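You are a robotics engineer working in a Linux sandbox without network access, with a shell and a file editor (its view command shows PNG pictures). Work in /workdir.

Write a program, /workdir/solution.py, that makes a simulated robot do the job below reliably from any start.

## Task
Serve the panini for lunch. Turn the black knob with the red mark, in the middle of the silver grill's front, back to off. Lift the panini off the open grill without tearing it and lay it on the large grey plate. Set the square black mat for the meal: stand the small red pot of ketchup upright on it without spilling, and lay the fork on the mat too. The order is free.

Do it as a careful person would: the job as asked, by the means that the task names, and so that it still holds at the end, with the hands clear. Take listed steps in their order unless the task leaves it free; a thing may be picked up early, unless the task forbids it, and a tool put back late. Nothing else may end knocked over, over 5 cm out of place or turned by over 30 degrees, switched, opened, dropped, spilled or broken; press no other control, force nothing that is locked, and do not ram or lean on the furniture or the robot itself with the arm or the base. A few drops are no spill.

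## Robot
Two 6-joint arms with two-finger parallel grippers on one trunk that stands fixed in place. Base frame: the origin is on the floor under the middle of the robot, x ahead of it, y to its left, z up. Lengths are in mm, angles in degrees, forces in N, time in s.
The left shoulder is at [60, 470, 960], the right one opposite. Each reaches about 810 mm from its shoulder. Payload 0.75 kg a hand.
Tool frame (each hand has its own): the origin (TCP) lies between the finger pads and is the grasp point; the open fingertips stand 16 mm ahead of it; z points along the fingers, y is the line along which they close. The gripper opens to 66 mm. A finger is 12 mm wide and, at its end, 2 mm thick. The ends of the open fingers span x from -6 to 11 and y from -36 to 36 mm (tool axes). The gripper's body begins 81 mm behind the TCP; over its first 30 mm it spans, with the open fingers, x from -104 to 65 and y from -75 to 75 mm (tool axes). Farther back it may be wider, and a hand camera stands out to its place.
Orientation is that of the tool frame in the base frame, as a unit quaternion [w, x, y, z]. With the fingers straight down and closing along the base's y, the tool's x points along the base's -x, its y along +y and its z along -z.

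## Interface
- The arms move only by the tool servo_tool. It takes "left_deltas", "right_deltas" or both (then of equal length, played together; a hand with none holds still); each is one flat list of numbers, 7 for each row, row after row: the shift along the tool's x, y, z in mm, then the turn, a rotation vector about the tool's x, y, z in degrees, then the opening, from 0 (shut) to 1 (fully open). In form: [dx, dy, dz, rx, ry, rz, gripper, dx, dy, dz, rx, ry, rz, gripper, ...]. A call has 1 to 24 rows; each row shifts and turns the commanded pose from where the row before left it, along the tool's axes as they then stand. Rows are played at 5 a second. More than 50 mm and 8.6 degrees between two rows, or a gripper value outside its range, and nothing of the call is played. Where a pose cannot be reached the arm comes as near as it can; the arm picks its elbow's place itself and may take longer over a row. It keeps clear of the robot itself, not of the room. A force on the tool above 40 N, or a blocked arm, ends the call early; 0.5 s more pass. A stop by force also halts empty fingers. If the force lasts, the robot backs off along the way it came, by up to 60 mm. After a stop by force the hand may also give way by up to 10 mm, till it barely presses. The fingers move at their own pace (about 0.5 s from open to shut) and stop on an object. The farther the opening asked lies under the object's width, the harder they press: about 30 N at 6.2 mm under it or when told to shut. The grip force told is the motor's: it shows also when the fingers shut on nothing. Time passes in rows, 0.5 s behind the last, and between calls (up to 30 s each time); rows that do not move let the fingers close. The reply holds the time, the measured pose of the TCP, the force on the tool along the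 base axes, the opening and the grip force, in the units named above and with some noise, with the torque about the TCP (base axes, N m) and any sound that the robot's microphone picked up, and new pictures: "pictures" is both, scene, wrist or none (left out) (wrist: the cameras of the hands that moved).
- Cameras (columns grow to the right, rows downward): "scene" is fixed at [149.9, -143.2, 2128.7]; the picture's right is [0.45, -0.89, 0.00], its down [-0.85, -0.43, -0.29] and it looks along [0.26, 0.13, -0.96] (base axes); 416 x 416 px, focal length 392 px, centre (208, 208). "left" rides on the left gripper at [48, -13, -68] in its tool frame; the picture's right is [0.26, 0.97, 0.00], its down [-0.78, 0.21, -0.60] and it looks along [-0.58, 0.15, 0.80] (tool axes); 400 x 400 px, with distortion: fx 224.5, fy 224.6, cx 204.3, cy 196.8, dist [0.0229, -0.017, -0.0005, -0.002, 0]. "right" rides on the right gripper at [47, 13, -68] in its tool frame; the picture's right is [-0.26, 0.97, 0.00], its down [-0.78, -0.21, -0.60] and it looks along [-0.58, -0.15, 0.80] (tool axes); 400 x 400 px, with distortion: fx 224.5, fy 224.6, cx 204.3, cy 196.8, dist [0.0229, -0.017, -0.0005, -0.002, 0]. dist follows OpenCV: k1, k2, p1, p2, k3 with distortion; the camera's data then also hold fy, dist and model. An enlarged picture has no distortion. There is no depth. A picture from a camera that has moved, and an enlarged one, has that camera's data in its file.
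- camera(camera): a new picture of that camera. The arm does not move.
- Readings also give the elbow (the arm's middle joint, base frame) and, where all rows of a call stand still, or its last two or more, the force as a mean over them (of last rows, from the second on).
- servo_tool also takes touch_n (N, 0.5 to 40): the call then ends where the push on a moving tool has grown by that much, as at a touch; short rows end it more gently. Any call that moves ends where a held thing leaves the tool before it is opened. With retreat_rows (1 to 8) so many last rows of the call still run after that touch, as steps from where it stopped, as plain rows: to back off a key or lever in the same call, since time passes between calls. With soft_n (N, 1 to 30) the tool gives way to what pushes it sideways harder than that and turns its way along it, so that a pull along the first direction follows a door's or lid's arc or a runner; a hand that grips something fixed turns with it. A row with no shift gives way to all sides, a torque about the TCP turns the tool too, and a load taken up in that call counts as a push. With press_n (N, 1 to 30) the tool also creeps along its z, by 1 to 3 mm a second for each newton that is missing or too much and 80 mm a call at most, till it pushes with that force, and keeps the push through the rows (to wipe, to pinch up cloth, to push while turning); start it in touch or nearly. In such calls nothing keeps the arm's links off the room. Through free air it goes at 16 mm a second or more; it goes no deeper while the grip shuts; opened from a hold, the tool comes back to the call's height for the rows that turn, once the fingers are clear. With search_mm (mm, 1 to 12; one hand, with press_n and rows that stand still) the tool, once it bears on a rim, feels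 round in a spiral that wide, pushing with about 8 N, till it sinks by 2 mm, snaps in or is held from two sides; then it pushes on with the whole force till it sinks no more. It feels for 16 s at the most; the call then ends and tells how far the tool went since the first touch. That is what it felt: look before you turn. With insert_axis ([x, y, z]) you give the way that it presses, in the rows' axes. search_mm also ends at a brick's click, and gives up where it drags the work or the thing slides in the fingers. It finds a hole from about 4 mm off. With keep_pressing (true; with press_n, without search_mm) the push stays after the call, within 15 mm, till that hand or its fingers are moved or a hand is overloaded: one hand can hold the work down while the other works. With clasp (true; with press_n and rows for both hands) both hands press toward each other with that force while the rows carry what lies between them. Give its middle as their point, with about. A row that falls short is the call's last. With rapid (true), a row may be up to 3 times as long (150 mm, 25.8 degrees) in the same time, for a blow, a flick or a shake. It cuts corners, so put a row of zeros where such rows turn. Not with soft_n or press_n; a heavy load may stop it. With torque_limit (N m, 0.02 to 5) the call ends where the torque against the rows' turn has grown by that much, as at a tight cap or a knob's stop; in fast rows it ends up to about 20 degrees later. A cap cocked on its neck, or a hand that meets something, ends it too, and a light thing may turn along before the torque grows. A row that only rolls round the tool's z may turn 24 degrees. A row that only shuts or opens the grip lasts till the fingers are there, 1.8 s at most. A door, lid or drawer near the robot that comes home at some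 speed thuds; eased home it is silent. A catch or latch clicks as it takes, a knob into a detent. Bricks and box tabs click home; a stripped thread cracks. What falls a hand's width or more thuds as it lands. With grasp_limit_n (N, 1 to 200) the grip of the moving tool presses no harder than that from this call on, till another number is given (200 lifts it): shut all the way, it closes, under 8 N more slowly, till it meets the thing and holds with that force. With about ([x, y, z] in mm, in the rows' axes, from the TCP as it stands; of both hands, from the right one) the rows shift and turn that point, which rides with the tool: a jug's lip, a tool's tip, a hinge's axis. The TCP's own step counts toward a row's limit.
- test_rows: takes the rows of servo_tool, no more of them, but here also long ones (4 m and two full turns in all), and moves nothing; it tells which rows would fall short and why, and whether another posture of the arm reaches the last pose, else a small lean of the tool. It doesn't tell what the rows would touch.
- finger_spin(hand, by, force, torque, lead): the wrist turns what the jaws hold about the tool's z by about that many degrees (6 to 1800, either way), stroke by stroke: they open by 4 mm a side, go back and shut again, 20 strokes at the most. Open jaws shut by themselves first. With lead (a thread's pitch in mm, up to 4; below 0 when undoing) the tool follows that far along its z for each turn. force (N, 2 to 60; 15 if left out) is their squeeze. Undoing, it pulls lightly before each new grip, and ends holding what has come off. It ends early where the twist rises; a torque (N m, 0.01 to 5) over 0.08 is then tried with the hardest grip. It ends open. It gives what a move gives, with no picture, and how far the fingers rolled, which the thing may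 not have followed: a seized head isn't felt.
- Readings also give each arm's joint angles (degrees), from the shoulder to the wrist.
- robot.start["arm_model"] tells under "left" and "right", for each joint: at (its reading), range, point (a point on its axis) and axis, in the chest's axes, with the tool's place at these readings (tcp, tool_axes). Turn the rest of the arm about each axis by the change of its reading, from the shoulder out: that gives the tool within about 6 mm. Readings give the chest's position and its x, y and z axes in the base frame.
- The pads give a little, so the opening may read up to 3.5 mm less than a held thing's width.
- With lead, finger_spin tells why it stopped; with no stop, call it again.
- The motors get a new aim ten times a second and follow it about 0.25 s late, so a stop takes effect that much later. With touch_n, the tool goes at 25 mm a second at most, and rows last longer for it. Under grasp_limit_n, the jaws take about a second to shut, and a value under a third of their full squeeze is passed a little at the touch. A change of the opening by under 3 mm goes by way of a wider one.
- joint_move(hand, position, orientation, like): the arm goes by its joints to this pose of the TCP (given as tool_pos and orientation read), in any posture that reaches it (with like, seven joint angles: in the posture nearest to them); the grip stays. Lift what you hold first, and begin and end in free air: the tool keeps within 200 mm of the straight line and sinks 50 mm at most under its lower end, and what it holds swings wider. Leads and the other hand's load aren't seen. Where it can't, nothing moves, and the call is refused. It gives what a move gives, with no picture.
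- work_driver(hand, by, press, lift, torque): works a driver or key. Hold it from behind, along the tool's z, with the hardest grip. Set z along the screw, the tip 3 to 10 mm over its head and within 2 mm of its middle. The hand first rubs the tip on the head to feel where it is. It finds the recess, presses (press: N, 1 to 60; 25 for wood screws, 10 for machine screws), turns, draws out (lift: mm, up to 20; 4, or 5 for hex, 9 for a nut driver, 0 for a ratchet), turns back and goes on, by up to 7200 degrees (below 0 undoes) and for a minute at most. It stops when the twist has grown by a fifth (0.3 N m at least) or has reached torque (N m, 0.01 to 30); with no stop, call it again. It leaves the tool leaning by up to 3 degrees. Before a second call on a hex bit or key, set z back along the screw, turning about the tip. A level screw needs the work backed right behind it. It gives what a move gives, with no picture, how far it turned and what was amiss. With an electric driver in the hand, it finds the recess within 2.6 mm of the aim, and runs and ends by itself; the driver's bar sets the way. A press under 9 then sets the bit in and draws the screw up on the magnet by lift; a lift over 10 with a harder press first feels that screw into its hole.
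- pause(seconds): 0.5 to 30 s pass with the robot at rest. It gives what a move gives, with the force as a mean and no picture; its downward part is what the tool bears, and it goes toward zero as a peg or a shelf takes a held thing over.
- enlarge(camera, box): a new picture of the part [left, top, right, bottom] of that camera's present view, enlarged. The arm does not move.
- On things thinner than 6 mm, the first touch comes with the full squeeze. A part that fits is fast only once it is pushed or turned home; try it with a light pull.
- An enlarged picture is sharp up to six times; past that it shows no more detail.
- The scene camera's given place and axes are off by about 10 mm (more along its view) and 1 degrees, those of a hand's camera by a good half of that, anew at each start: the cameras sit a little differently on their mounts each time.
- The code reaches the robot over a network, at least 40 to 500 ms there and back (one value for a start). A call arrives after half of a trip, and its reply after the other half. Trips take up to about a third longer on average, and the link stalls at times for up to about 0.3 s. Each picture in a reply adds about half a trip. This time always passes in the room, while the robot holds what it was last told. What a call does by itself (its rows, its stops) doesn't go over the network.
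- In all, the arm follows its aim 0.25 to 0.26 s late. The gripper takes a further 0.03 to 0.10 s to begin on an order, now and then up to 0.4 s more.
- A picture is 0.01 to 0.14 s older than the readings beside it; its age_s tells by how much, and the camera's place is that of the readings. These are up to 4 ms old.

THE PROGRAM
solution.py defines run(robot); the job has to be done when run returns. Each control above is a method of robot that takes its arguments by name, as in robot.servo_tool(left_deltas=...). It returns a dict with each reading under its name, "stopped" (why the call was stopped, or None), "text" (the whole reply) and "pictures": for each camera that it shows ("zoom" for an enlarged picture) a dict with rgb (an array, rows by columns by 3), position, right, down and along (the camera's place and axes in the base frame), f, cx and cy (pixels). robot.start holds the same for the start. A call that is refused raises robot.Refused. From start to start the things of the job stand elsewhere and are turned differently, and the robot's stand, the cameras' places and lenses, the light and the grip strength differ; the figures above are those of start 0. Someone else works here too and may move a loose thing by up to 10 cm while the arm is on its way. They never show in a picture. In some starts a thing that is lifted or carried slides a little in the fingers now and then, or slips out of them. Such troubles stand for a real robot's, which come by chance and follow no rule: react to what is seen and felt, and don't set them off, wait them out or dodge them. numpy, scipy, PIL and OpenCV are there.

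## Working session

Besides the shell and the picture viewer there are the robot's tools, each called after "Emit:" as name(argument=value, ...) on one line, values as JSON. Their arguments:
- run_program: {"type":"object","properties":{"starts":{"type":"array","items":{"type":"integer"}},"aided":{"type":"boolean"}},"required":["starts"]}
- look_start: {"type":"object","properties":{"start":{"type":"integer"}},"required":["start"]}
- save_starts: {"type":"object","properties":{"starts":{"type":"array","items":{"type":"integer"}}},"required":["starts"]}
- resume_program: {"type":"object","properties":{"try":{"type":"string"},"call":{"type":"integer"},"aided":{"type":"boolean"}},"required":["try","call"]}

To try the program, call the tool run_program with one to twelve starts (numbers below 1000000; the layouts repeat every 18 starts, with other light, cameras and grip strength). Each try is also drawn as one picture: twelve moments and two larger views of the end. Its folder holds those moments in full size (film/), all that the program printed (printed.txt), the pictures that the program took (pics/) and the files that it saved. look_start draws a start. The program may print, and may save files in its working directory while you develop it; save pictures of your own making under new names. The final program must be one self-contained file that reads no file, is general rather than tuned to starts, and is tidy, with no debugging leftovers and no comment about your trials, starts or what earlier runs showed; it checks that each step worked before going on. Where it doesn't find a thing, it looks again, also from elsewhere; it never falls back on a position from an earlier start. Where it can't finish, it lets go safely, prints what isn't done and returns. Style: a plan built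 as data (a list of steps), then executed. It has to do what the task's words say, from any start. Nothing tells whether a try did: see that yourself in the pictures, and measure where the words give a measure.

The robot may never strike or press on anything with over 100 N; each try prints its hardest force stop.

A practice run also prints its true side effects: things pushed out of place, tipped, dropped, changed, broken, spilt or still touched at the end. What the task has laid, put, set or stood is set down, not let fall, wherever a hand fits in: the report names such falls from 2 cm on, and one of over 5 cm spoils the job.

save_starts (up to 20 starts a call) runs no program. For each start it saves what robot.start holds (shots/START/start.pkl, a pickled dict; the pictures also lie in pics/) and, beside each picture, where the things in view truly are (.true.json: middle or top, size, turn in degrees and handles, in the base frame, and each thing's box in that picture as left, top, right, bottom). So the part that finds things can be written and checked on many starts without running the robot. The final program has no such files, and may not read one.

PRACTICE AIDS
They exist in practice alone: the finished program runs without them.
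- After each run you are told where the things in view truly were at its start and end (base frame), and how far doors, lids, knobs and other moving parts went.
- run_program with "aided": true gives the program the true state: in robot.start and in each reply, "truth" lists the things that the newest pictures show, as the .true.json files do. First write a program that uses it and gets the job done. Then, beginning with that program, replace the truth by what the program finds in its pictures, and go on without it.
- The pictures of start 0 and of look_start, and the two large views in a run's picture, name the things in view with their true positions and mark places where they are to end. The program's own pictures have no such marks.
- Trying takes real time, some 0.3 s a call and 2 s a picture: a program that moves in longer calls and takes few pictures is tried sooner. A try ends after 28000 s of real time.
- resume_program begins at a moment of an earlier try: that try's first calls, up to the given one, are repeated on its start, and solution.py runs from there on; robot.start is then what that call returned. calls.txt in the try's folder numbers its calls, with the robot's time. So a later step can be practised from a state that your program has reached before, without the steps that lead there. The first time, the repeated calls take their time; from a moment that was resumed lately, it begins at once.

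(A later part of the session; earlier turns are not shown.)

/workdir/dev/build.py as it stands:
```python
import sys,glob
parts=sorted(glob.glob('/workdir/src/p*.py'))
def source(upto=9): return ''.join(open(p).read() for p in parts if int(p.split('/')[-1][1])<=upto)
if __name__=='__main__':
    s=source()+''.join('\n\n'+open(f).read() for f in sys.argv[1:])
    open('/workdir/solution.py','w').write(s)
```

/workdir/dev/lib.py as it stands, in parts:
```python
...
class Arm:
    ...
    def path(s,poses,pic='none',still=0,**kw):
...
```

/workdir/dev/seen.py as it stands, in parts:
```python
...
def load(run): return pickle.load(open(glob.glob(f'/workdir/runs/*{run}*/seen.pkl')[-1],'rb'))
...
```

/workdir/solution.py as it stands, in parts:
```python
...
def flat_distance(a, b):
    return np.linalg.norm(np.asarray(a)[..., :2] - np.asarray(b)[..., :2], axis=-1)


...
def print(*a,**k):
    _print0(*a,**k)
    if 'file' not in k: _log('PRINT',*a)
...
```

Emit:
run_program(starts=[68,62,88,77,99,100,104,76])

```text
start 68: the program ran to its end; ended at 236 s after 207 calls; force stops 0; side effects: none; picture: runs/036_start68/film.png
truly, at the start (base frame, mm): function dial middle [622.0, -299.0, 957.0], turned to 80.5 degrees (shut 0.0, open 80.0); panini middle [718.0, -368.0, 1024.0]; dinner plate middle [414.0, -164.0, 922.0], turned 5.0 degrees; ramekin middle [348.0, 179.0, 933.0], turned 39.0 degrees; table mat top [577.0, 168.0, 916.0], turned -93.0 degrees; fork middle [465.0, 427.0, 921.0], turned -36.0 degrees; plastic board middle [500.0, 700.0, 915.0], turned 0.0 degrees
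truly, at the end (base frame, mm): function dial middle [622.0, -299.0, 957.0], turned to -0.0 degrees (shut 0.0, open 80.0); panini middle [428.0, -162.0, 936.0]; dinner plate middle [414.0, -164.0, 922.0], turned 5.0 degrees; ramekin middle [529.0, 133.0, 939.0], turned 41.0 degrees; table mat top [577.0, 168.0, 916.0], turned -93.0 degrees; fork middle [580.0, 250.0, 927.0], turned -4.0 degrees; plastic board middle [500.0, 700.0, 915.0], turned 0.0 degrees
truly, parts that move: function dial turns from 0 (shut) to 80 (open) degrees: 80.5 at the start, -2 to 80.5 on the way, -0 at the end; heat dial turns from 0 (shut) to 216 (open) degrees: 216 at the start, 216 to 216 on the way, 216 at the end; drip drawer slides from 0 (shut) to 95 (open) mm: 0 at the start, 0 to 0 on the way, 0 at the end; upper grill plate turns from 0 (shut) to 21 (open) degrees: 3.7 at the start, 2.9 to 3.7 on the way, 2.9 at the end; grill lid turns from 0 (shut) to 90 (open) degrees: 90 at the start, 90 to 90 on the way, 90 at the end; middle cabinet drawer slides from 0 (shut) to 475 (open) mm: 0 at the start, 0 to 0 on the way, 0 at the end; kettle switch turns from 0 (shut) to 14 (open) degrees: 0 at the start, 0 to 0 on the way, 0 at the end; microwave power dial turns from 0 (shut) to 180 (open) degrees: 180 at the start, 180 to 180 on the way, 180 at the end
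The panini is served.

start 62: the program ran to its end; ended at 289 s after 212 calls; force stops 0; side effects: none; picture: runs/036_start62/film.png
truly, at the start (base frame, mm): function dial middle [622.0, -299.0, 957.0], turned to 80.5 degrees (shut 0.0, open 80.0); panini middle [718.0, -368.0, 1024.0]; dinner plate middle [400.0, -247.0, 922.0], turned 21.0 degrees; ramekin middle [301.0, 88.0, 933.0], turned 6.0 degrees; table mat top [584.0, 133.0, 916.0], turned -2.0 degrees; fork middle [420.0, 410.0, 921.0], turned 33.0 degrees; plastic board middle [500.0, 700.0, 915.0], turned 0.0 degrees
truly, at the end (base frame, mm): function dial middle [622.0, -299.0, 957.0], turned to -0.5 degrees (shut 0.0, open 80.0); panini middle [413.0, -250.0, 936.0]; dinner plate middle [400.0, -247.0, 922.0], turned 21.0 degrees; ramekin middle [535.0, 102.0, 939.0], turned 16.0 degrees; table mat top [584.0, 133.0, 916.0], turned -2.0 degrees; fork middle [580.0, 211.0, 927.0], turned -1.0 degrees; plastic board middle [500.0, 700.0, 915.0], turned 0.0 degrees
truly, parts that move: function dial turns from 0 (shut) to 80 (open) degrees: 80.5 at the start, -0.6 to 80.5 on the way, -0.5 at the end; heat dial turns from 0 (shut) to 216 (open) degrees: 216 at the start, 216 to 216 on the way, 216 at the end; drip drawer slides from 0 (shut) to 95 (open) mm: 0 at the start, 0 to 0 on the way, 0 at the end; upper grill plate turns from 0 (shut) to 21 (open) degrees: 3.7 at the start, 2.9 to 3.7 on the way, 2.9 at the end; grill lid turns from 0 (shut) to 90 (open) degrees: 90 at the start, 90 to 90 on the way, 90 at the end; microwave power dial turns from 0 (shut) to 180 (open) degrees: 180 at the start, 180 to 180 on the way, 180 at the end; left cabinet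 drawer slides from 0 (shut) to 475 (open) mm: 0 at the start, 0 to 0 on the way, 0 at the end; microwave timer dial turns from 0 (shut) to 300 (open) degrees: 0 at the start, 0 to 0 on the way, 0 at the end
The panini is served.

start 88: the program ran to its end; ended at 294 s after 207 calls; force stops 0; side effects: none; picture: runs/036_start88/film.png
truly, at the start (base frame, mm): function dial middle [622.0, -299.0, 957.0], turned to 80.5 degrees (shut 0.0, open 80.0); panini middle [718.0, -368.0, 1024.0]; dinner plate middle [418.0, -143.0, 922.0], turned -95.0 degrees; ramekin middle [335.0, 216.0, 933.0], turned 56.0 degrees; table mat top [560.0, 180.0, 916.0], turned -90.0 degrees; fork middle [496.0, 460.0, 921.0], turned -93.0 degrees; plastic board middle [500.0, 700.0, 915.0], turned 0.0 degrees
truly, at the end (base frame, mm): panini middle [418.0, -139.0, 936.0]; dinner plate middle [418.0, -143.0, 922.0], turned -95.0 degrees; ramekin middle [530.0, 139.0, 939.0], turned 61.0 degrees; table mat top [560.0, 180.0, 916.0], turned -90.0 degrees; fork middle [550.0, 259.0, 927.0], turned 178.0 degrees; plastic board middle [500.0, 700.0, 915.0], turned 0.0 degrees
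truly, parts that move: function dial turns from 0 (shut) to 80 (open) degrees: 80.5 at the start, -0.7 to 80.5 on the way, -0.5 at the end; heat dial turns from 0 (shut) to 216 (open) degrees: 216 at the start, 216 to 216 on the way, 216 at the end; drip drawer slides from 0 (shut) to 95 (open) mm: 0 at the start, 0 to 0 on the way, 0 at the end; upper grill plate turns from 0 (shut) to 21 (open) degrees: 3.7 at the start, 2.8 to 3.7 on the way, 2.8 at the end; grill lid turns from 0 (shut) to 90 (open) degrees: 90 at the start, 90 to 90 on the way, 90 at the end; microwave power dial turns from 0 (shut) to 180 (open) degrees: 180 at the start, 180 to 180 on the way, 180 at the end; microwave timer dial turns from 0 (shut) to 300 (open) degrees: 0 at the start, 0 to 0 on the way, 0 at the end; microwave door turns from 0 (shut) to 100 (open) degrees: 0 at the start, 0 to 0 on the way, 0 at the end
The panini is served.

start 77: the program ran to its end; ended at 249 s after 219 calls; force stops 0; side effects: none; picture: runs/036_start77/film.png
truly, at the start (base frame, mm): function dial middle [622.0, -248.0, 957.0], turned to 80.5 degrees (shut 0.0, open 80.0); panini middle [718.0, -318.0, 1024.0]; dinner plate middle [422.0, -96.0, 922.0], turned -81.0 degrees; ramekin middle [336.0, 273.0, 933.0], turned 131.0 degrees; table mat top [610.0, 266.0, 916.0], turned 8.0 degrees; fork middle [353.0, 528.0, 921.0], turned -150.0 degrees; heat dial middle [622.0, -320.0, 956.0], turned to 216.0 degrees (shut 0.0, open 216.0); plastic board middle [500.0, 750.0, 915.0], turned 0.0 degrees; top right drawer unit drawer middle [492.0, -490.0, 778.0], slid to 0.0 (shut 0.0, open 475.0); table mat middle [610.0, 266.0, 913.0], turned 8.0 degrees
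truly, at the end (base frame, mm): function dial middle [622.0, -248.0, 957.0], turned to -0.9 degrees (shut 0.0, open 80.0); panini middle [433.0, -94.0, 936.0]; dinner plate middle [422.0, -96.0, 922.0], turned -81.0 degrees; ramekin middle [595.0, 231.0, 939.0], turned 130.0 degrees; table mat top [610.0, 266.0, 916.0], turned 8.0 degrees; fork middle [600.0, 347.0, 927.0], turned -171.0 degrees; plastic board middle [500.0, 750.0, 915.0], turned 0.0 degrees
truly, parts that move: function dial turns from 0 (shut) to 80 (open) degrees: 80.5 at the start, -1.1 to 80.5 on the way, -0.9 at the end; heat dial turns from 0 (shut) to 216 (open) degrees: 216 at the start, 216 to 216 on the way, 216 at the end; top right drawer unit drawer slides from 0 (shut) to 475 (open) mm: 0 at the start, 0 to 0 on the way, 0 at the end; drip drawer slides from 0 (shut) to 95 (open) mm: 0 at the start, 0 to 0 on the way, 0 at the end; upper grill plate turns from 0 (shut) to 21 (open) degrees: 3.7 at the start, 2.9 to 3.7 on the way, 2.9 at the end; grill lid turns from 0 (shut) to 90 (open) degrees: 90 at the start, 90 to 90 on the way, 90 at the end; microwave power dial turns from 0 (shut) to 180 (open) degrees: 180 at the start, 180 to 180 on the way, 180 at the end; microwave timer dial turns from 0 (shut) to 300 (open) degrees: 0 at the start, 0 to 0 on the way, 0 at the end
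The panini is served.

start 99: the program ran to its end; ended at 272 s after 208 calls; force stops 0; side effects: none; picture: runs/036_start99/film.png
truly, at the start (base frame, mm): function dial middle [622.0, -248.0, 957.0], turned to 80.5 degrees (shut 0.0, open 80.0); panini middle [718.0, -318.0, 1024.0]; dinner plate middle [421.0, -127.0, 922.0], turned -51.0 degrees; ramekin middle [306.0, 208.0, 933.0], turned -134.0 degrees; table mat top [560.0, 230.0, 916.0], turned -90.0 degrees; fork middle [520.0, 511.0, 921.0], turned -134.0 degrees; heat dial middle [622.0, -320.0, 956.0], turned to 216.0 degrees (shut 0.0, open 216.0); table mat middle [560.0, 230.0, 913.0], turned -90.0 degrees; top right drawer unit drawer middle [492.0, -490.0, 778.0], slid to 0.0 (shut 0.0, open 475.0)
truly, at the end (base frame, mm): function dial middle [622.0, -248.0, 957.0], turned to -0.6 degrees (shut 0.0, open 80.0); panini middle [405.0, -132.0, 936.0]; dinner plate middle [421.0, -127.0, 922.0], turned -51.0 degrees; ramekin middle [520.0, 191.0, 939.0], turned -136.0 degrees; table mat top [560.0, 230.0, 916.0], turned -90.0 degrees; fork middle [563.0, 311.0, 927.0], turned 180.0 degrees; plastic board middle [500.0, 750.0, 915.0], turned 0.0 degrees
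truly, parts that move: function dial turns from 0 (shut) to 80 (open) degrees: 80.5 at the start, -1.6 to 80.5 on the way, -0.6 at the end; heat dial turns from 0 (shut) to 216 (open) degrees: 216 at the start, 216 to 216 on the way, 216 at the end; top right drawer unit drawer slides from 0 (shut) to 475 (open) mm: 0 at the start, 0 to 0 on the way, 0 at the end; drip drawer slides from 0 (shut) to 95 (open) mm: 0 at the start, 0 to 0 on the way, 0 at the end; upper grill plate turns from 0 (shut) to 21 (open) degrees: 3.7 at the start, 2.8 to 3.7 on the way, 2.8 at the end; grill lid turns from 0 (shut) to 90 (open) degrees: 90 at the start, 90 to 90 on the way, 90 at the end; middle cabinet drawer slides from 0 (shut) to 475 (open) mm: 0 at the start, 0 to 0 on the way, 0 at the end; kettle switch turns from 0 (shut) to 14 (open) degrees: 0 at the start, 0 to 0 on the way, 0 at the end
The panini is served.

start 100: the program ran to its end; ended at 240 s after 213 calls; force stops 0; side effects: none; picture: runs/036_start100/film.png
truly, at the start (base frame, mm): function dial middle [622.0, -298.0, 957.0], turned to 80.5 degrees (shut 0.0, open 80.0); panini middle [718.0, -368.0, 1024.0]; dinner plate middle [412.0, -220.0, 922.0], turned 77.0 degrees; ramekin middle [319.0, 94.0, 933.0], turned 25.0 degrees; table mat top [580.0, 132.0, 916.0], turned 3.0 degrees; fork middle [381.0, 466.0, 921.0], turned -147.0 degrees; plastic board middle [500.0, 700.0, 915.0], turned 0.0 degrees; heat dial middle [622.0, -370.0, 956.0], turned to 216.0 degrees (shut 0.0, open 216.0)
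truly, at the end (base frame, mm): function dial middle [622.0, -298.0, 957.0], turned to -0.6 degrees (shut 0.0, open 80.0); panini middle [383.0, -221.0, 940.0]; dinner plate middle [412.0, -220.0, 922.0], turned 77.0 degrees; ramekin middle [526.0, 79.0, 939.0], turned 30.0 degrees; table mat top [580.0, 132.0, 916.0], turned 3.0 degrees; fork middle [576.0, 203.0, 927.0], turned -178.0 degrees; plastic board middle [500.0, 700.0, 915.0], turned 0.0 degrees
truly, parts that move: function dial turns from 0 (shut) to 80 (open) degrees: 80.5 at the start, -1.4 to 80.5 on the way, -0.6 at the end; heat dial turns from 0 (shut) to 216 (open) degrees: 216 at the start, 216 to 216 on the way, 216 at the end; upper grill plate turns from 0 (shut) to 21 (open) degrees: 3.7 at the start, 2.8 to 3.7 on the way, 2.8 at the end; grill lid turns from 0 (shut) to 90 (open) degrees: 90 at the start, 90 to 90 on the way, 90 at the end; microwave power dial turns from 0 (shut) to 180 (open) degrees: 180 at the start, 180 to 180 on the way, 180 at the end; microwave timer dial turns from 0 (shut) to 300 (open) degrees: 0 at the start, 0 to 0 on the way, 0 at the end; left cabinet drawer slides from 0 (shut) to 475 (open) mm: 0 at the start, 0 to 0 on the way, 0 at the end; middle cabinet drawer slides from 0 (shut) to 475 (open) mm: 0 at the start, 0 to 0 on the way, 0 at the end
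The panini is served.

start 104: the program ran to its end; ended at 307 s after 207 calls; force stops 0; side effects: none; picture: runs/036_start104/film.png
truly, at the start (base frame, mm): function dial middle [622.0, -298.0, 957.0], turned to 80.5 degrees (shut 0.0, open 80.0); panini middle [718.0, -368.0, 1024.0]; dinner plate middle [414.0, -164.0, 922.0], turned 5.0 degrees; ramekin middle [348.0, 179.0, 933.0], turned 39.0 degrees; table mat top [577.0, 168.0, 916.0], turned -93.0 degrees; fork middle [465.0, 427.0, 921.0], turned -36.0 degrees; plastic board middle [500.0, 700.0, 915.0], turned 0.0 degrees
truly, at the end (base frame, mm): function dial middle [622.0, -298.0, 957.0], turned to -0.7 degrees (shut 0.0, open 80.0); panini middle [428.0, -164.0, 936.0]; dinner plate middle [414.0, -164.0, 922.0], turned 5.0 degrees; ramekin middle [534.0, 133.0, 939.0], turned 42.0 degrees; table mat top [577.0, 168.0, 916.0], turned -93.0 degrees; fork middle [583.0, 253.0, 927.0], turned -3.0 degrees; plastic board middle [500.0, 700.0, 915.0], turned 0.0 degrees
truly, parts that move: function dial turns from 0 (shut) to 80 (open) degrees: 80.5 at the start, -0.8 to 80.5 on the way, -0.7 at the end; heat dial turns from 0 (shut) to 216 (open) degrees: 216 at the start, 216 to 216 on the way, 216 at the end; drip drawer slides from 0 (shut) to 95 (open) mm: 0 at the start, 0 to 0 on the way, 0 at the end; upper grill plate turns from 0 (shut) to 21 (open) degrees: 3.7 at the start, 2.8 to 3.7 on the way, 2.8 at the end; grill lid turns from 0 (shut) to 90 (open) degrees: 90 at the start, 90 to 90 on the way, 90 at the end; middle cabinet drawer slides from 0 (shut) to 475 (open) mm: 0 at the start, 0 to 0 on the way, 0 at the end; microwave power dial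 turns from 0 (shut) to 180 (open) degrees: 180 at the start, 180 to 180 on the way, 180 at the end; microwave timer dial turns from 0 (shut) to 300 (open) degrees: 0 at the start, 0 to 0 on the way, 0 at the end
The panini is served.

start 76: the program ran to its end; ended at 263 s after 204 calls; force stops 0; side effects: none; picture: runs/036_start76/film.png
truly, at the start (base frame, mm): function dial middle [622.0, -248.0, 957.0], turned to 80.5 degrees (shut 0.0, open 80.0); panini middle [718.0, -318.0, 1024.0]; dinner plate middle [398.0, -157.0, 922.0], turned 81.0 degrees; ramekin middle [348.0, 227.0, 933.0], turned -179.0 degrees; table mat top [560.0, 230.0, 916.0], turned -90.0 degrees; fork middle [418.0, 490.0, 921.0], turned -77.0 degrees; plastic board middle [500.0, 750.0, 915.0], turned 0.0 degrees
truly, at the end (base frame, mm): function dial middle [622.0, -248.0, 957.0], turned to -0.9 degrees (shut 0.0, open 80.0); panini middle [412.0, -155.0, 936.0]; dinner plate middle [398.0, -157.0, 922.0], turned 81.0 degrees; ramekin middle [519.0, 193.0, 939.0], turned -174.0 degrees; table mat top [560.0, 230.0, 916.0], turned -90.0 degrees; fork middle [551.0, 317.0, 927.0], turned -1.0 degrees; plastic board middle [500.0, 750.0, 915.0], turned 0.0 degrees
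truly, parts that move: function dial turns from 0 (shut) to 80 (open) degrees: 80.5 at the start, -1 to 80.5 on the way, -0.9 at the end; heat dial turns from 0 (shut) to 216 (open) degrees: 216 at the start, 216 to 216 on the way, 216 at the end; drip drawer slides from 0 (shut) to 95 (open) mm: 0 at the start, 0 to 0 on the way, 0 at the end; upper grill plate turns from 0 (shut) to 21 (open) degrees: 3.7 at the start, 2.9 to 3.7 on the way, 2.9 at the end; grill lid turns from 0 (shut) to 90 (open) degrees: 90 at the start, 90 to 90 on the way, 90 at the end; top right drawer unit drawer slides from 0 (shut) to 475 (open) mm: 0 at the start, 0 to 0 on the way, 0 at the end; middle cabinet drawer slides from 0 (shut) to 475 (open) mm: 0 at the start, 0 to 0 on the way, 0 at the end; kettle switch turns from 0 (shut) to 14 (open) degrees: 0 at the start, 0 to 0 on the way, 0 at the end
The panini is served.
```

```bash
cd /workdir; cp solution.py good_036_debug.py; python dev/sumlog.py 036 | cut -c1-200; cat > /tmp/g.py <<'E'
import sys; sys.path.insert(0,'/workdir/dev')
from seen import *
D=[]
for fn in sorted(glob.glob(f'/workdir/runs/{sys.argv[1]}_*/seen.pkl')):
    M=[];S=[]
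    for e in pickle.load(open(fn,'rb')):
        if e['shape']=='MAT' and 'shoulder' not in e['cl']:
            S.append(e['support'])
            if e['support']>0.4:
                eye=np.array(e['picture']['position']); sight=e['pose'][:3]-eye-e['soff'][:3]; M.append(eye+sight*(916-eye[2])/sight[2])
    print(fn.split('/')[-2],'max %.1f'%flat_distance(np.array(M),M[0]).max(),'minsup %.2f'%min(S),end=' | ')
E
python /tmp/g.py 036
```

```text
62 K80 t:35.9 K37 t:8.2 K-1 d s:32.7 p:6.7 p:6.0 sink1
68 K80 t:36.3 K40 t:8.7 K2 d s:33.3>30.4 p:7.3 p:4.5 sink3
76 K80 t:36.0 K39 t:8.5 K-1 d s:33.1>30.7 p:6.5 p:5.9 sink9
77 K80 t:35.8 K38 t:8.5 K0 d s:33.5>30.8 p:8.1 p:5.3 sink8
88 K81 t:36.0 K37 t:8.7 K-2 d s:33.7>30.9 p:7.2 p:5.9 sink3
99 K81 t:35.8 K38 t:8.5 K1 d s:34.3>31.7 p:6.9 p:4.9 sink5
100 K80 t:36.1 K39 t:8.6 K1 d s:33.4>30.3 p:7.2 p:5.7 sink4
104 K80 t:36.1 K40 t:8.6 K0 d s:33.3>30.5 p:7.0 p:4.5 sink4
036_start100 max 0.8 minsup 0.84 | 036_start104 max 0.9 minsup 0.88 | 036_start62 max 0.5 minsup 0.83 | 036_start68 max 0.8 minsup 0.86 | 036_start76 max 0.6 minsup 0.88 | 036_start77 max 0.9 minsup 0.89 | 036_start88 max 0.3 minsup 0.84 | 036_start99 max 18.4 minsup 0.75 | 
```

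```bash
cd /workdir; ls; wc -l src/*; cat dev/build.py; grep "MAT scene" runs/036_start99/log.txt
```

```text
dev
good_028_debug.py
good_029_debug.py
good_030_debug.py
good_031_final.py
good_036_debug.py
log.txt
pics
runs
shots
solution.py
src
src_v1
src_v2
src_v3
src_v4
start0
v
   95 src/p1_geo.py
  107 src/p2_view.py
  176 src/p3_find.py
  103 src/p4_shapes.py
  211 src/p5_arm.py
  148 src/p6_kitchen.py
  169 src/p7_grill.py
  187 src/p8_mat.py
   59 src/p9_plan.py
 1255 total
import sys,glob
parts=sorted(glob.glob('/workdir/src/p*.py'))
def source(upto=9): return ''.join(open(p).read() for p in parts if int(p.split('/')[-1][1])<=upto)
if __name__=='__main__':
    s=source()+''.join('\n\n'+open(f).read() for f in sys.argv[1:])
    open('/workdir/solution.py','w').write(s)
 12   5.7    SEE#4 MAT scene 0.75 [543.7 230.4 916.1 -89.8] from [540.   0. 916.   0.] offs [ 0.  -0.  -7.8 -0.  -0.   0. ] 0.9s
 52  70.2    SEE#15 MAT scene 0.89 [554.3 230.3 916.1 -89.8] from [540.   0. 916.   0.] offs [ 0.  -0.  -9.4 -0.  -0.   0. ] 0.7s
100 149.3    SEE#32 MAT scene 0.91 [554.4 230.3 916.1 -89.8] from [540.   0. 916.   0.] offs [ 0.  -0.  -9.4 -0.  -0.   0. ] 1.2s
118 183.4    SEE#41 MAT scene 0.91 [554.  230.  916.1 -89.8] from [553. 231. 916.   0.] offs [ 0.  0. -9. -0. -0. -0.] 0.1s
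122 187.0    SEE#42 MAT scene 0.91 [554.  230.  916.1 -89.8] from [552. 231. 916.   0.] offs [ 0.   0.  -8.9 -0.  -0.  -0. ] 0.1s
124 189.0    SEE#43 MAT scene 0.91 [554.  230.  916.1 -89.8] from [553. 231. 916.   0.] offs [ 0.   0.  -8.9 -0.  -0.  -0. ] 0.1s
126 191.1    SEE#44 MAT scene 0.91 [554.  230.  916.1 -89.8] from [553. 231. 916.   0.] offs [ 0.   0.  -8.9 -0.  -0.  -0. ] 0.1s
128 193.1    SEE#45 MAT scene 0.91 [554.  230.  916.1 -89.8] from [553. 231. 916.   0.] offs [ 0.   0.  -8.7  0.  -0.  -0. ] 0.2s
130 195.1    SEE#46 MAT scene 0.83 [553.9 230.  916.1 -89.8] from [553. 231. 916.   0.] offs [ 0.  -0.  -8.5 -0.  -0.   0. ] 0.1s
132 197.1    SEE#47 MAT scene 0.83 [554.  230.  916.1 -89.8] from [553. 231. 916.   0.] offs [ 0.   0.  -8.6  0.  -0.  -0. ] 0.1s
134 199.2    SEE#48 MAT scene 0.75 [548.1 223.1 915.8   0.2] from [553. 231. 916.   0.] offs [ 0.  -0.  24.8  0.   0.  -0. ] 0.1s
136 201.2    SEE#49 MAT scene 0.80 [554.  230.  916.1 -89.8] from [552. 221. 916.   0.] offs [ 0.  -0.  -8.7  0.  -0.  -0. ] 0.1s
151 211.5    SEE#52 MAT scene 0.91 [554.1 230.3 916.1 -89.8] from [540.   0. 916.   0.] offs [ 0.  -0.  -9.3 -0.  -0.   0. ] 0.5s
164 237.0    SEE#60 MAT scene 0.92 [553.9 229.9 916.1 -89.8] from [553. 231. 916.   0.] offs [ 0.   0.  -9.4  0.  -0.  -0. ] 0.1s
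169 240.5    SEE#61 MAT scene 0.91 [554.  229.9 916.1 -89.8] from [552. 231. 916.   0.] offs [ 0.   0.  -9.3  0.  -0.  -0. ] 0.1s
172 242.6    SEE#62 MAT scene 0.89 [554.  229.9 916.1 -89.8] from [552. 231. 916.   0.] offs [ 0.   0.  -9.3  0.  -0.  -0. ] 0.1s
175 244.8    SEE#63 MAT scene 0.95 [553.9 229.9 916.1  90.2] from [552. 231. 916.   0.] offs [-0.   0.  -9.5  0.  -0.  -0. ] 0.1s
178 247.0    SEE#64 MAT scene 0.97 [554.  230.  916.1  90.2] from [552. 231. 916.   0.] offs [-0.   0.  -8.9 -0.  -0.  -0. ] 0.1s
181 249.1    SEE#65 MAT scene 0.91 [561.6 230.2 916.1 -89.8] from [552. 231. 916.   0.] offs [ 0.   0.  -5.8 -0.   0.  -0. ] 0.1s
184 251.2    SEE#66 MAT scene 0.91 [553.9 230.  916.1  90.2] from [561. 231. 916.   0.] offs [-0.   0.  -8.9 -0.  -0.  -0. ] 0.2s
187 253.4    SEE#67 MAT scene 0.92 [561.6 230.3 916.1 -89.8] from [552. 231. 916.   0.] offs [-0.   0.  -5.7 -0.   0.   0. ] 0.1s
190 255.5    SEE#68 MAT scene 0.89 [561.5 230.4 916.  -89.8] from [561. 231. 916.   0.] offs [-0.   0.  -4.8 -0.   0.   0. ] 0.1s
193 257.7    SEE#69 MAT scene 0.92 [553.9 230.  916.1  90.2] from [561. 231. 916.   0.] offs [-0.   0.  -8.8 -0.  -0.  -0. ] 0.1s
208 268.5    SEE#72 MAT scene 0.92 [554.  230.3 916.1  90.2] from [540.   0. 916.   0.] offs [ 0.   0.  -9.4 -0.  -0.  -0. ] 0.4s
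```

```bash
cd /workdir; cat src/p1_geo.py src/p2_view.py src/p3_find.py
```

```text
"""Serves the panini: grill off, panini on the plate, ketchup pot and fork on the mat.

Lengths are in mm and angles in degrees, in the base frame. The scene camera finds the things;
the hand cameras measure them closely and, in doing so, the offsets of the arms' joints.
"""
import functools
import itertools
from dataclasses import dataclass
from typing import Callable

import cv2
import numpy as np
from scipy import linalg, ndimage, optimize, signal
from scipy.spatial.transform import Rotation

UP = np.array([0.0, 0.0, 1.0])
COUNTER = 910.0


class Trouble(Exception):
    """A step did not go as planned; it may be tried again."""


# ---------------------------------------------------------------- geometry

def turn(vector):
    return cv2.Rodrigues(np.radians(np.asarray(vector, float)))[0]


def turn_vector(matrix):
    return Rotation.from_matrix(matrix).as_rotvec(degrees=True)


def wrap(angle, period=360.0):
    return (angle + period / 2) % period - period / 2


def heading(yaw):
    yaw = np.radians(yaw)
    return np.stack([np.cos(yaw), np.sin(yaw), np.zeros_like(yaw)], -1)


def bearing(vector):
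    return np.degrees(np.arctan2(vector[..., 1], vector[..., 0]))


def flat_distance(a, b):
    return np.linalg.norm(np.asarray(a)[..., :2] - np.asarray(b)[..., :2], axis=-1)


def attitude(yaw, pitch, roll=0.0):
    """Tool axes; pitch is below the horizontal, and at roll 0 the camera is underneath."""
    return turn([0, 0, yaw]) @ turn([0, 90 + pitch, 0]) @ turn([0, 0, roll])


def axes_of(pose):
    """A thing's pose is x, y, z, yaw and two small tilts about the base's x and y."""
    return turn([pose[4], pose[5], 0]) @ turn([0, 0, pose[3]])


def placed(points, pose):
    return np.asarray(points) @ axes_of(pose).T + pose[:3]


def relative(points, pose):
    return (np.asarray(points)[..., :3] - pose[:3]) @ axes_of(pose)


UPPER_ARM, FOREARM, HAND, ELBOW_SKEW = 305.9, 300.0, 199.7, 11.3
LOWEST_JOINTS, HIGHEST_JOINTS = [-172, -101, 5, -172, -102, -172], [172, 67, 175, 172, 123, 172]


def forward(shoulder, joints):
    """Place and axes of the tool."""
    base = turn([0, 0, joints[0]])
    upper = base @ turn([0, joints[1] + ELBOW_SKEW, 0])
    fore = base @ turn([0, joints[1] + joints[2], 0])
    axes = fore @ turn([0, 0, joints[3]]) @ turn([0, joints[4], 0]) @ turn([0, 0, joints[5]])
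    return shoulder + UPPER_ARM * upper[:, 2] + FOREARM * fore[:, 2] + HAND * axes[:, 2], axes


def inverse(shoulder, place, axes, near):
    """The joints nearest to those given that put the tool there, or as far out as the arm goes."""
    wrist = place - HAND * axes[:, 2] - shoulder
    span = min(np.linalg.norm(wrist), UPPER_ARM + FOREARM - 1)
    bend = np.arccos((span**2 - UPPER_ARM**2 - FOREARM**2) / (2 * UPPER_ARM * FOREARM))
    rise = np.arccos((span**2 + UPPER_ARM**2 - FOREARM**2) / (2 * UPPER_ARM * span))
    lean = np.arctan2(np.hypot(wrist[0], wrist[1]), wrist[2]) - rise
    arm = [bearing(wrist), np.degrees(lean) - ELBOW_SKEW, np.degrees(bend) + ELBOW_SKEW]
    rest = (turn([0, 0, arm[0]]) @ turn([0, arm[1] + arm[2], 0])).T @ axes
    twist = bearing(rest[:, 2])
    flex = np.degrees(np.arccos(np.clip(rest[2, 2], -1, 1)))
    roll = np.degrees(np.arctan2(rest[2, 1], -rest[2, 0]))
    postures = [arm + [twist, flex, roll], arm + [wrap(twist + 180), -flex, wrap(roll + 180)]]
    return min(np.array(postures), key=lambda joints: np.abs(joints - near).sum())


# ---------------------------------------------------------------- pictures

def lightness(rgb):
    return np.log(rgb.mean(2) + 25)


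def redness(rgb):
    return np.log(rgb[..., 0] + 20) - np.log(rgb[..., 1] + 20)


def sauciness(rgb):
    """High on ketchup, also where it mirrors a lamp."""
    return np.maximum(redness(rgb), (rgb[..., 2] - 180) / 60)


def warmth(rgb):
    return (rgb[..., 0] - rgb[..., 2]) / 128


def paleness(rgb):
    """High on the beige counter, also in shadow, and low on grey china."""
    return 2 * np.log(rgb[..., 0] + 20) - 1.5 * np.log(rgb[..., 2] + 20)


def roughness(rgb):
    """High where the picture changes quickly, whichever way: polished steel may look dark or light."""
    change = cv2.morphologyEx(np.log(rgb + 40), cv2.MORPH_GRADIENT, np.ones((3, 3))).mean(2)
    return np.log(cv2.GaussianBlur(change, (0, 0), 0.8) + 0.04)


def sample(image, pixels):
    pixels = pixels.astype(np.float32)
    return cv2.remap(image, pixels, None, cv2.INTER_LINEAR, borderMode=cv2.BORDER_REPLICATE)


class View:
    """A picture and where it was taken from.

    stand(offsets) gives the camera's place and axes; the six offsets are known only up to the
    covariance doubt, and are fitted along with the thing that is seen.
    """

    def __init__(self, picture, stand, offsets, doubt):
        self.picture, self.stand, self.offsets, self.doubt = picture, stand, offsets, doubt
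        self.rgb = picture["rgb"].astype(np.float32)
        self.plain = np.pad(np.ones(np.subtract(self.rgb.shape[:2], 6), np.float32), 3)

    def lens(self, points):
        """Pixels of points given in the camera's own axes."""
        picture = self.picture
        depth = np.maximum(points[..., 2], 1e-3)
        x, y = points[..., 0] / depth, points[..., 1] / depth
        if "dist" in picture:
            k1, k2, p1, p2, _ = picture["dist"]
            r2 = np.minimum(x * x + y * y, 2.5)
            gain = 1 + k1 * r2 + k2 * r2 * r2 + 2 * p1 * y + 2 * p2 * x
            x, y = x * gain + p2 * r2, y * gain + p1 * r2
        return np.stack([picture["f"] * x + picture["cx"],
                         picture.get("fy", picture["f"]) * y + picture["cy"]], -1).clip(-9e3, 9e3)

    def pixels(self, points, offsets=None):
        position, axes = self.stand(self.offsets if offsets is None else offsets)
        return self.lens((points - position) @ axes)

    def shows(self, pixels):
        return sample(self.plain, np.atleast_3d(pixels.T).T).reshape(pixels.shape[:-1]) > 0.99

    def hide(self, pixels):
        cv2.fillConvexPoly(self.plain, cv2.convexHull(pixels.astype(np.int32)), 0)

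    def pixels_per_mm(self, place):
        return self.picture["f"] / np.linalg.norm(place[:3] - self.stand(self.offsets)[0])


def scene_view(picture):
    position = np.array(picture["position"], float)
    axes = np.stack([picture["right"], picture["down"], picture["along"]], 1)
    return View(picture, lambda offsets: (position + offsets[:3], turn(offsets[3:]) @ axes),
                np.zeros(6), np.diag([0.5, 0.5, 10, 0.05, 0.05, 0.05]) ** 2)


def close_up(robot, place, half_size):
    """An enlarged part of the scene picture around a place."""
    whole = scene_view(robot.start["pictures"]["scene"])
    size = min(int(2 * half_size * whole.pixels_per_mm(place)), len(whole.rgb))
    left, top = np.clip(whole.pixels(place[:3]) - size / 2, 0, len(whole.rgb) - size).astype(int).tolist()
    return scene_view(robot.enlarge(camera="scene", box=[left, top, left + size, top + size])["pictures"]["zoom"])


def mosaic(robot, tiles=3):
    """The whole scene picture at a finer grain, put together from enlarged parts."""
    whole = robot.camera(camera="scene")["pictures"]["scene"]
    size = len(whole["rgb"])
    fine = dict(whole, f=whole["f"] * tiles, cx=whole["cx"] * tiles, cy=whole["cy"] * tiles)
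    rgb = cv2.resize(whole["rgb"], None, fx=tiles, fy=tiles)
    cuts = np.linspace(0, size, tiles + 1).round().astype(int).tolist()
    for (left, right), (top, bottom) in itertools.product(zip(cuts, cuts[1:]), repeat=2):
        part = robot.enlarge(camera="scene", box=[left, top, right, bottom])["pictures"]["zoom"]
        gain = fine["f"] / part["f"]
        warp = np.array([[gain, 0, fine["cx"] - gain * part["cx"]],
                         [0, gain, fine["cy"] - gain * part["cy"]]])
        exposure = whole["rgb"][top:bottom, left:right].mean((0, 1)) / (part["rgb"].mean((0, 1)) + 0.1)
        tile = (part["rgb"] * exposure).clip(0, 255).astype(np.uint8)
        cv2.warpAffine(tile, warp, rgb.shape[1::-1], rgb, borderMode=cv2.BORDER_TRANSPARENT)
    return scene_view(dict(fine, rgb=rgb))


# ---------------------------------------------------------------- finding a shape in a picture

@dataclass
class Edge:
    """Points along an edge of a thing, across which a measure of the picture rises by a step."""
    points: np.ndarray
    rising: np.ndarray
    measure: Callable
    step: float
    span: float                 # how far to each side the two levels are compared in a search
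    facing: np.ndarray = None   # seen only from the side to which this points


@dataclass
class Shape:
    edges: list
    cell: float                 # grain of the search
    error: float = 0.0          # how true its edges are
    period: float = 360.0       # it looks the same when turned by so much; 0 if it is round
    twin: float = 0.0           # and nearly the same when turned by so much
    detail: Callable = None     # rates what a search has found, where the edges are too faint for a fit

    @property
    def radius(self):
        return max(flat_distance(edge.points, [0, 0]).max() + edge.span for edge in self.edges)

    def yaws(self, middle=0.0, within=180.0):
        stride = np.degrees(1.5 * self.cell / self.radius)
        count = int(min(within, self.period / 2) / stride + 0.5)
        return middle + stride * np.arange(-count, count + 1)


def line(start, end, rising, measure, step, span, count=20):
    return Edge(np.linspace(start, end, count), np.tile(rising, (count, 1)), measure, step, span)


def outline(points, outward, measure, step, span, facing=0, overhang=0.0):
    """A closed edge, anticlockwise from above; outward and facing are 1 for out and -1 for in."""
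    along = np.roll(points, -1, 0) - np.roll(points, 1, 0)
    out = np.cross(along, UP) / np.linalg.norm(along, axis=1, keepdims=True)
    return Edge(points, outward * out, measure, step, span, facing * out - overhang * UP if facing else None)


def oval(length, width, z, count=40):
    return heading(np.linspace(0, 360, count, endpoint=False)) * [length, width, 0] + z * UP


def facing_camera(view, edge, pose):
    if edge.facing is None:
        return np.ones(len(edge.points), bool)
    sight = view.stand(view.offsets)[0] - placed(edge.points, pose)
    return (sight * (edge.facing @ axes_of(pose).T)).sum(1) > 0


def search(view, shape, around, reach, yaws):
    """The poses within reach of one at which the picture has the shape's contrasts, best first."""
    inner = np.ceil(np.broadcast_to(reach, 2) / shape.cell).astype(int)
    rim = int(shape.radius / shape.cell) + 2
    xs, ys = (around[i] + shape.cell * np.arange(-inner[i] - rim, inner[i] + rim + 1) for i in (0, 1))
    grid = np.stack(np.broadcast_arrays(xs[:, None], ys, around[2]), -1)
    rgb = cv2.GaussianBlur(view.rgb, (0, 0), max(0.3, 0.3 * shape.cell * view.pixels_per_mm(around)))

    @functools.lru_cache(None)
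    def top_view(measure, level):
        pixels = view.pixels(grid + level * shape.cell * UP)
        return np.where(view.shows(pixels), measure(sample(rgb, pixels)), np.nan).astype(np.float32)

    def window(measure, cells):
        x, y, level = cells
        return top_view(measure, level)[rim + x:, rim + y:][:2 * inner[0] + 1, :2 * inner[1] + 1]

    best = np.full(2 * inner + 1, -1.0)
    best_yaw = np.zeros_like(best)
    for yaw in yaws:
        total, count = np.zeros(best.shape, np.float32), 0
        for edge in shape.edges:
            seen = facing_camera(view, edge, np.r_[around[:3], yaw, 0, 0])
            sides = [(edge.points + span * edge.rising)[seen] @ turn([0, 0, yaw]).T / shape.cell
                     for span in (edge.span, -edge.span)]
            for high, low in zip(*np.round(sides).astype(int).tolist()):
                rise = cv2.patchNaNs(window(edge.measure, high) - window(edge.measure, low), 0)
                total += np.clip(rise * (1 / edge.step), -1, 1)
                count += 1
        best_yaw[total > best * count] = yaw
        best = np.maximum(best, total / max(count, 1))
    peaks = np.argwhere(best == ndimage.maximum_filter(best, 25))
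    return sorted(((best[i, j], np.r_[grid[rim + i, rim + j], best_yaw[i, j], 0, 0]) for i, j in peaks),
                  key=lambda peak: -peak[0])


def trace(view, edge, image, pose, offsets, reach):
    """Where an edge really runs near its points: the points, their pixels, normals, and how many were looked for."""
    points, axes = placed(edge.points, pose), axes_of(pose)
    pixels = view.pixels(points, offsets)
    along = np.gradient(pixels, axis=0)
    along /= np.linalg.norm(along, axis=1, keepdims=True) + 1e-9
    normal = along[:, ::-1] * [1, -1]
    normal *= np.sign(((view.pixels(points + edge.rising @ axes.T, offsets) - pixels) * normal).sum(1))[:, None]
    ticks = np.arange(-reach - 2, reach + 2.1, 0.5)
    across = pixels[:, None] + ticks[:, None] * normal[:, None]
    profile = np.mean([sample(image, across + side * along[:, None]) for side in (-1, 0, 1)], 0)
    slope = 2 * ndimage.gaussian_filter1d(profile, 1.5, axis=1, order=1)
    peak = (np.minimum(slope, edge.step) + 0.1 * slope) * np.exp(-0.5 * (ticks / reach) ** 2)
    peak[slope < ndimage.maximum_filter1d(slope, 3, axis=1)] = 0
    rows, at = np.arange(len(pixels)), peak[:, 2:-2].argmax(1) + 2
    before, top, after = (slope[rows, at + side] for side in (-1, 0, 1))
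    shift = ticks[at] + 0.25 * np.clip((before - after) / np.minimum(before - 2 * top + after, -1e-9), -1, 1)
    sought = view.shows(across[:, [0, len(ticks) // 2, -1]]).all(1) & facing_camera(view, edge, pose)
    found = sought & (peak[rows, at] > 0) & (top > 0.12 * edge.step)
    return edge.points[found], (pixels + shift[:, None] * normal)[found], normal[found], sought.sum()


@dataclass
class Sighting:
    pose: np.ndarray
    support: float              # the share of the shape's edges that the picture bears out
    offsets: np.ndarray
    doubt: np.ndarray


def fit(view, shape, pose, spread, yaw=None):
    """Fits a pose, known up to spread, and the camera's offsets to the edges in the picture.

    With yaw, the thing is known to be turned by that, however it looks at first.
    """
    prior = np.r_[pose, view.offsets]
    root = linalg.block_diag(np.diag(spread), np.linalg.cholesky(view.doubt))
    images = {measure: measure(view.rgb) for measure in {edge.measure for edge in shape.edges}}
    scale = view.pixels_per_mm(pose)
    noise = np.hypot(0.5, shape.error * scale)
    widest = 2 + 1.5 * shape.cell * scale
    change = np.zeros(12)
    if yaw is not None:
        prior[3], change[3] = yaw, (pose[3] - yaw) / spread[3]
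    for reach in np.geomspace(max(widest, 3 * noise), 3 * noise, 5):
        state = prior + root @ change
        traces = [trace(view, edge, images[edge.measure], state[:6], state[6:], reach) for edge in shape.edges]
        points, pixels, normals = (np.vstack([part[i] for part in traces]) for i in range(3))
        if len(points) < 12:
            return Sighting(pose, 0.0, view.offsets, view.doubt)

        def misses(state):
            return ((view.pixels(placed(points, state[:6]), state[6:]) - pixels) * normals).sum(1)

        miss = misses(state)
        slopes = np.stack([misses(state + 1e-3 * column) - miss for column in root.T], 1) / 1e-3
        step = np.zeros(12)
        for _ in range(8):
            weights = 40 / len(points) / noise**2 / (1 + ((miss + slopes @ step) * 3 / reach) ** 2)
            information = slopes.T @ (slopes * weights[:, None]) + np.eye(12)
            step = -np.linalg.solve(information, slopes.T @ (weights * miss) + change)
        change += step
    state = prior + root @ change
    sought = max(sum(part[3] for part in traces), 0.4 * sum(len(edge.points) for edge in shape.edges))
    support = (np.abs(misses(state)) < 2 * noise).sum() / sought
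    return Sighting(state[:6], support, state[6:], (root @ np.linalg.solve(information, root.T))[6:, 6:])


def recognise(view, shape, around, reach, within=180.0, yaw=None):
    """The best sighting of a shape within reach of a pose, and turned from it by at most so much."""
    twins = {0.0, shape.twin if within > 45 else 0.0}
    if shape.detail:
        peaks = [peak for twin in twins
                 for peak in search(view, shape, around, reach, shape.yaws(around[3] + twin, min(within, 90)))[:16]]
        support, pose = max(((score + shape.detail(view, pose), pose) for score, pose in peaks), key=lambda p: p[0])
        return Sighting(pose, support, view.offsets, view.doubt)
    peaks = search(view, shape, around, reach, shape.yaws(around[3], within))
    best_score, best_pose = peaks[0]
    if best_score < 0.2:
        return Sighting(best_pose, best_score, view.offsets, view.doubt)
    spread = [30, 30, 1, (10 if yaw is None else 0.7) if shape.period else 0, 0.3, 0.3]
    rated = [(score, fit(view, shape, pose + [0, 0, 0, twin, 0, 0], spread, yaw))
             for score, pose in peaks[:3] if score > 0.75 * best_score for twin in twins]
    return max(rated, key=lambda pair: pair[0] + pair[1].support)[1]
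```

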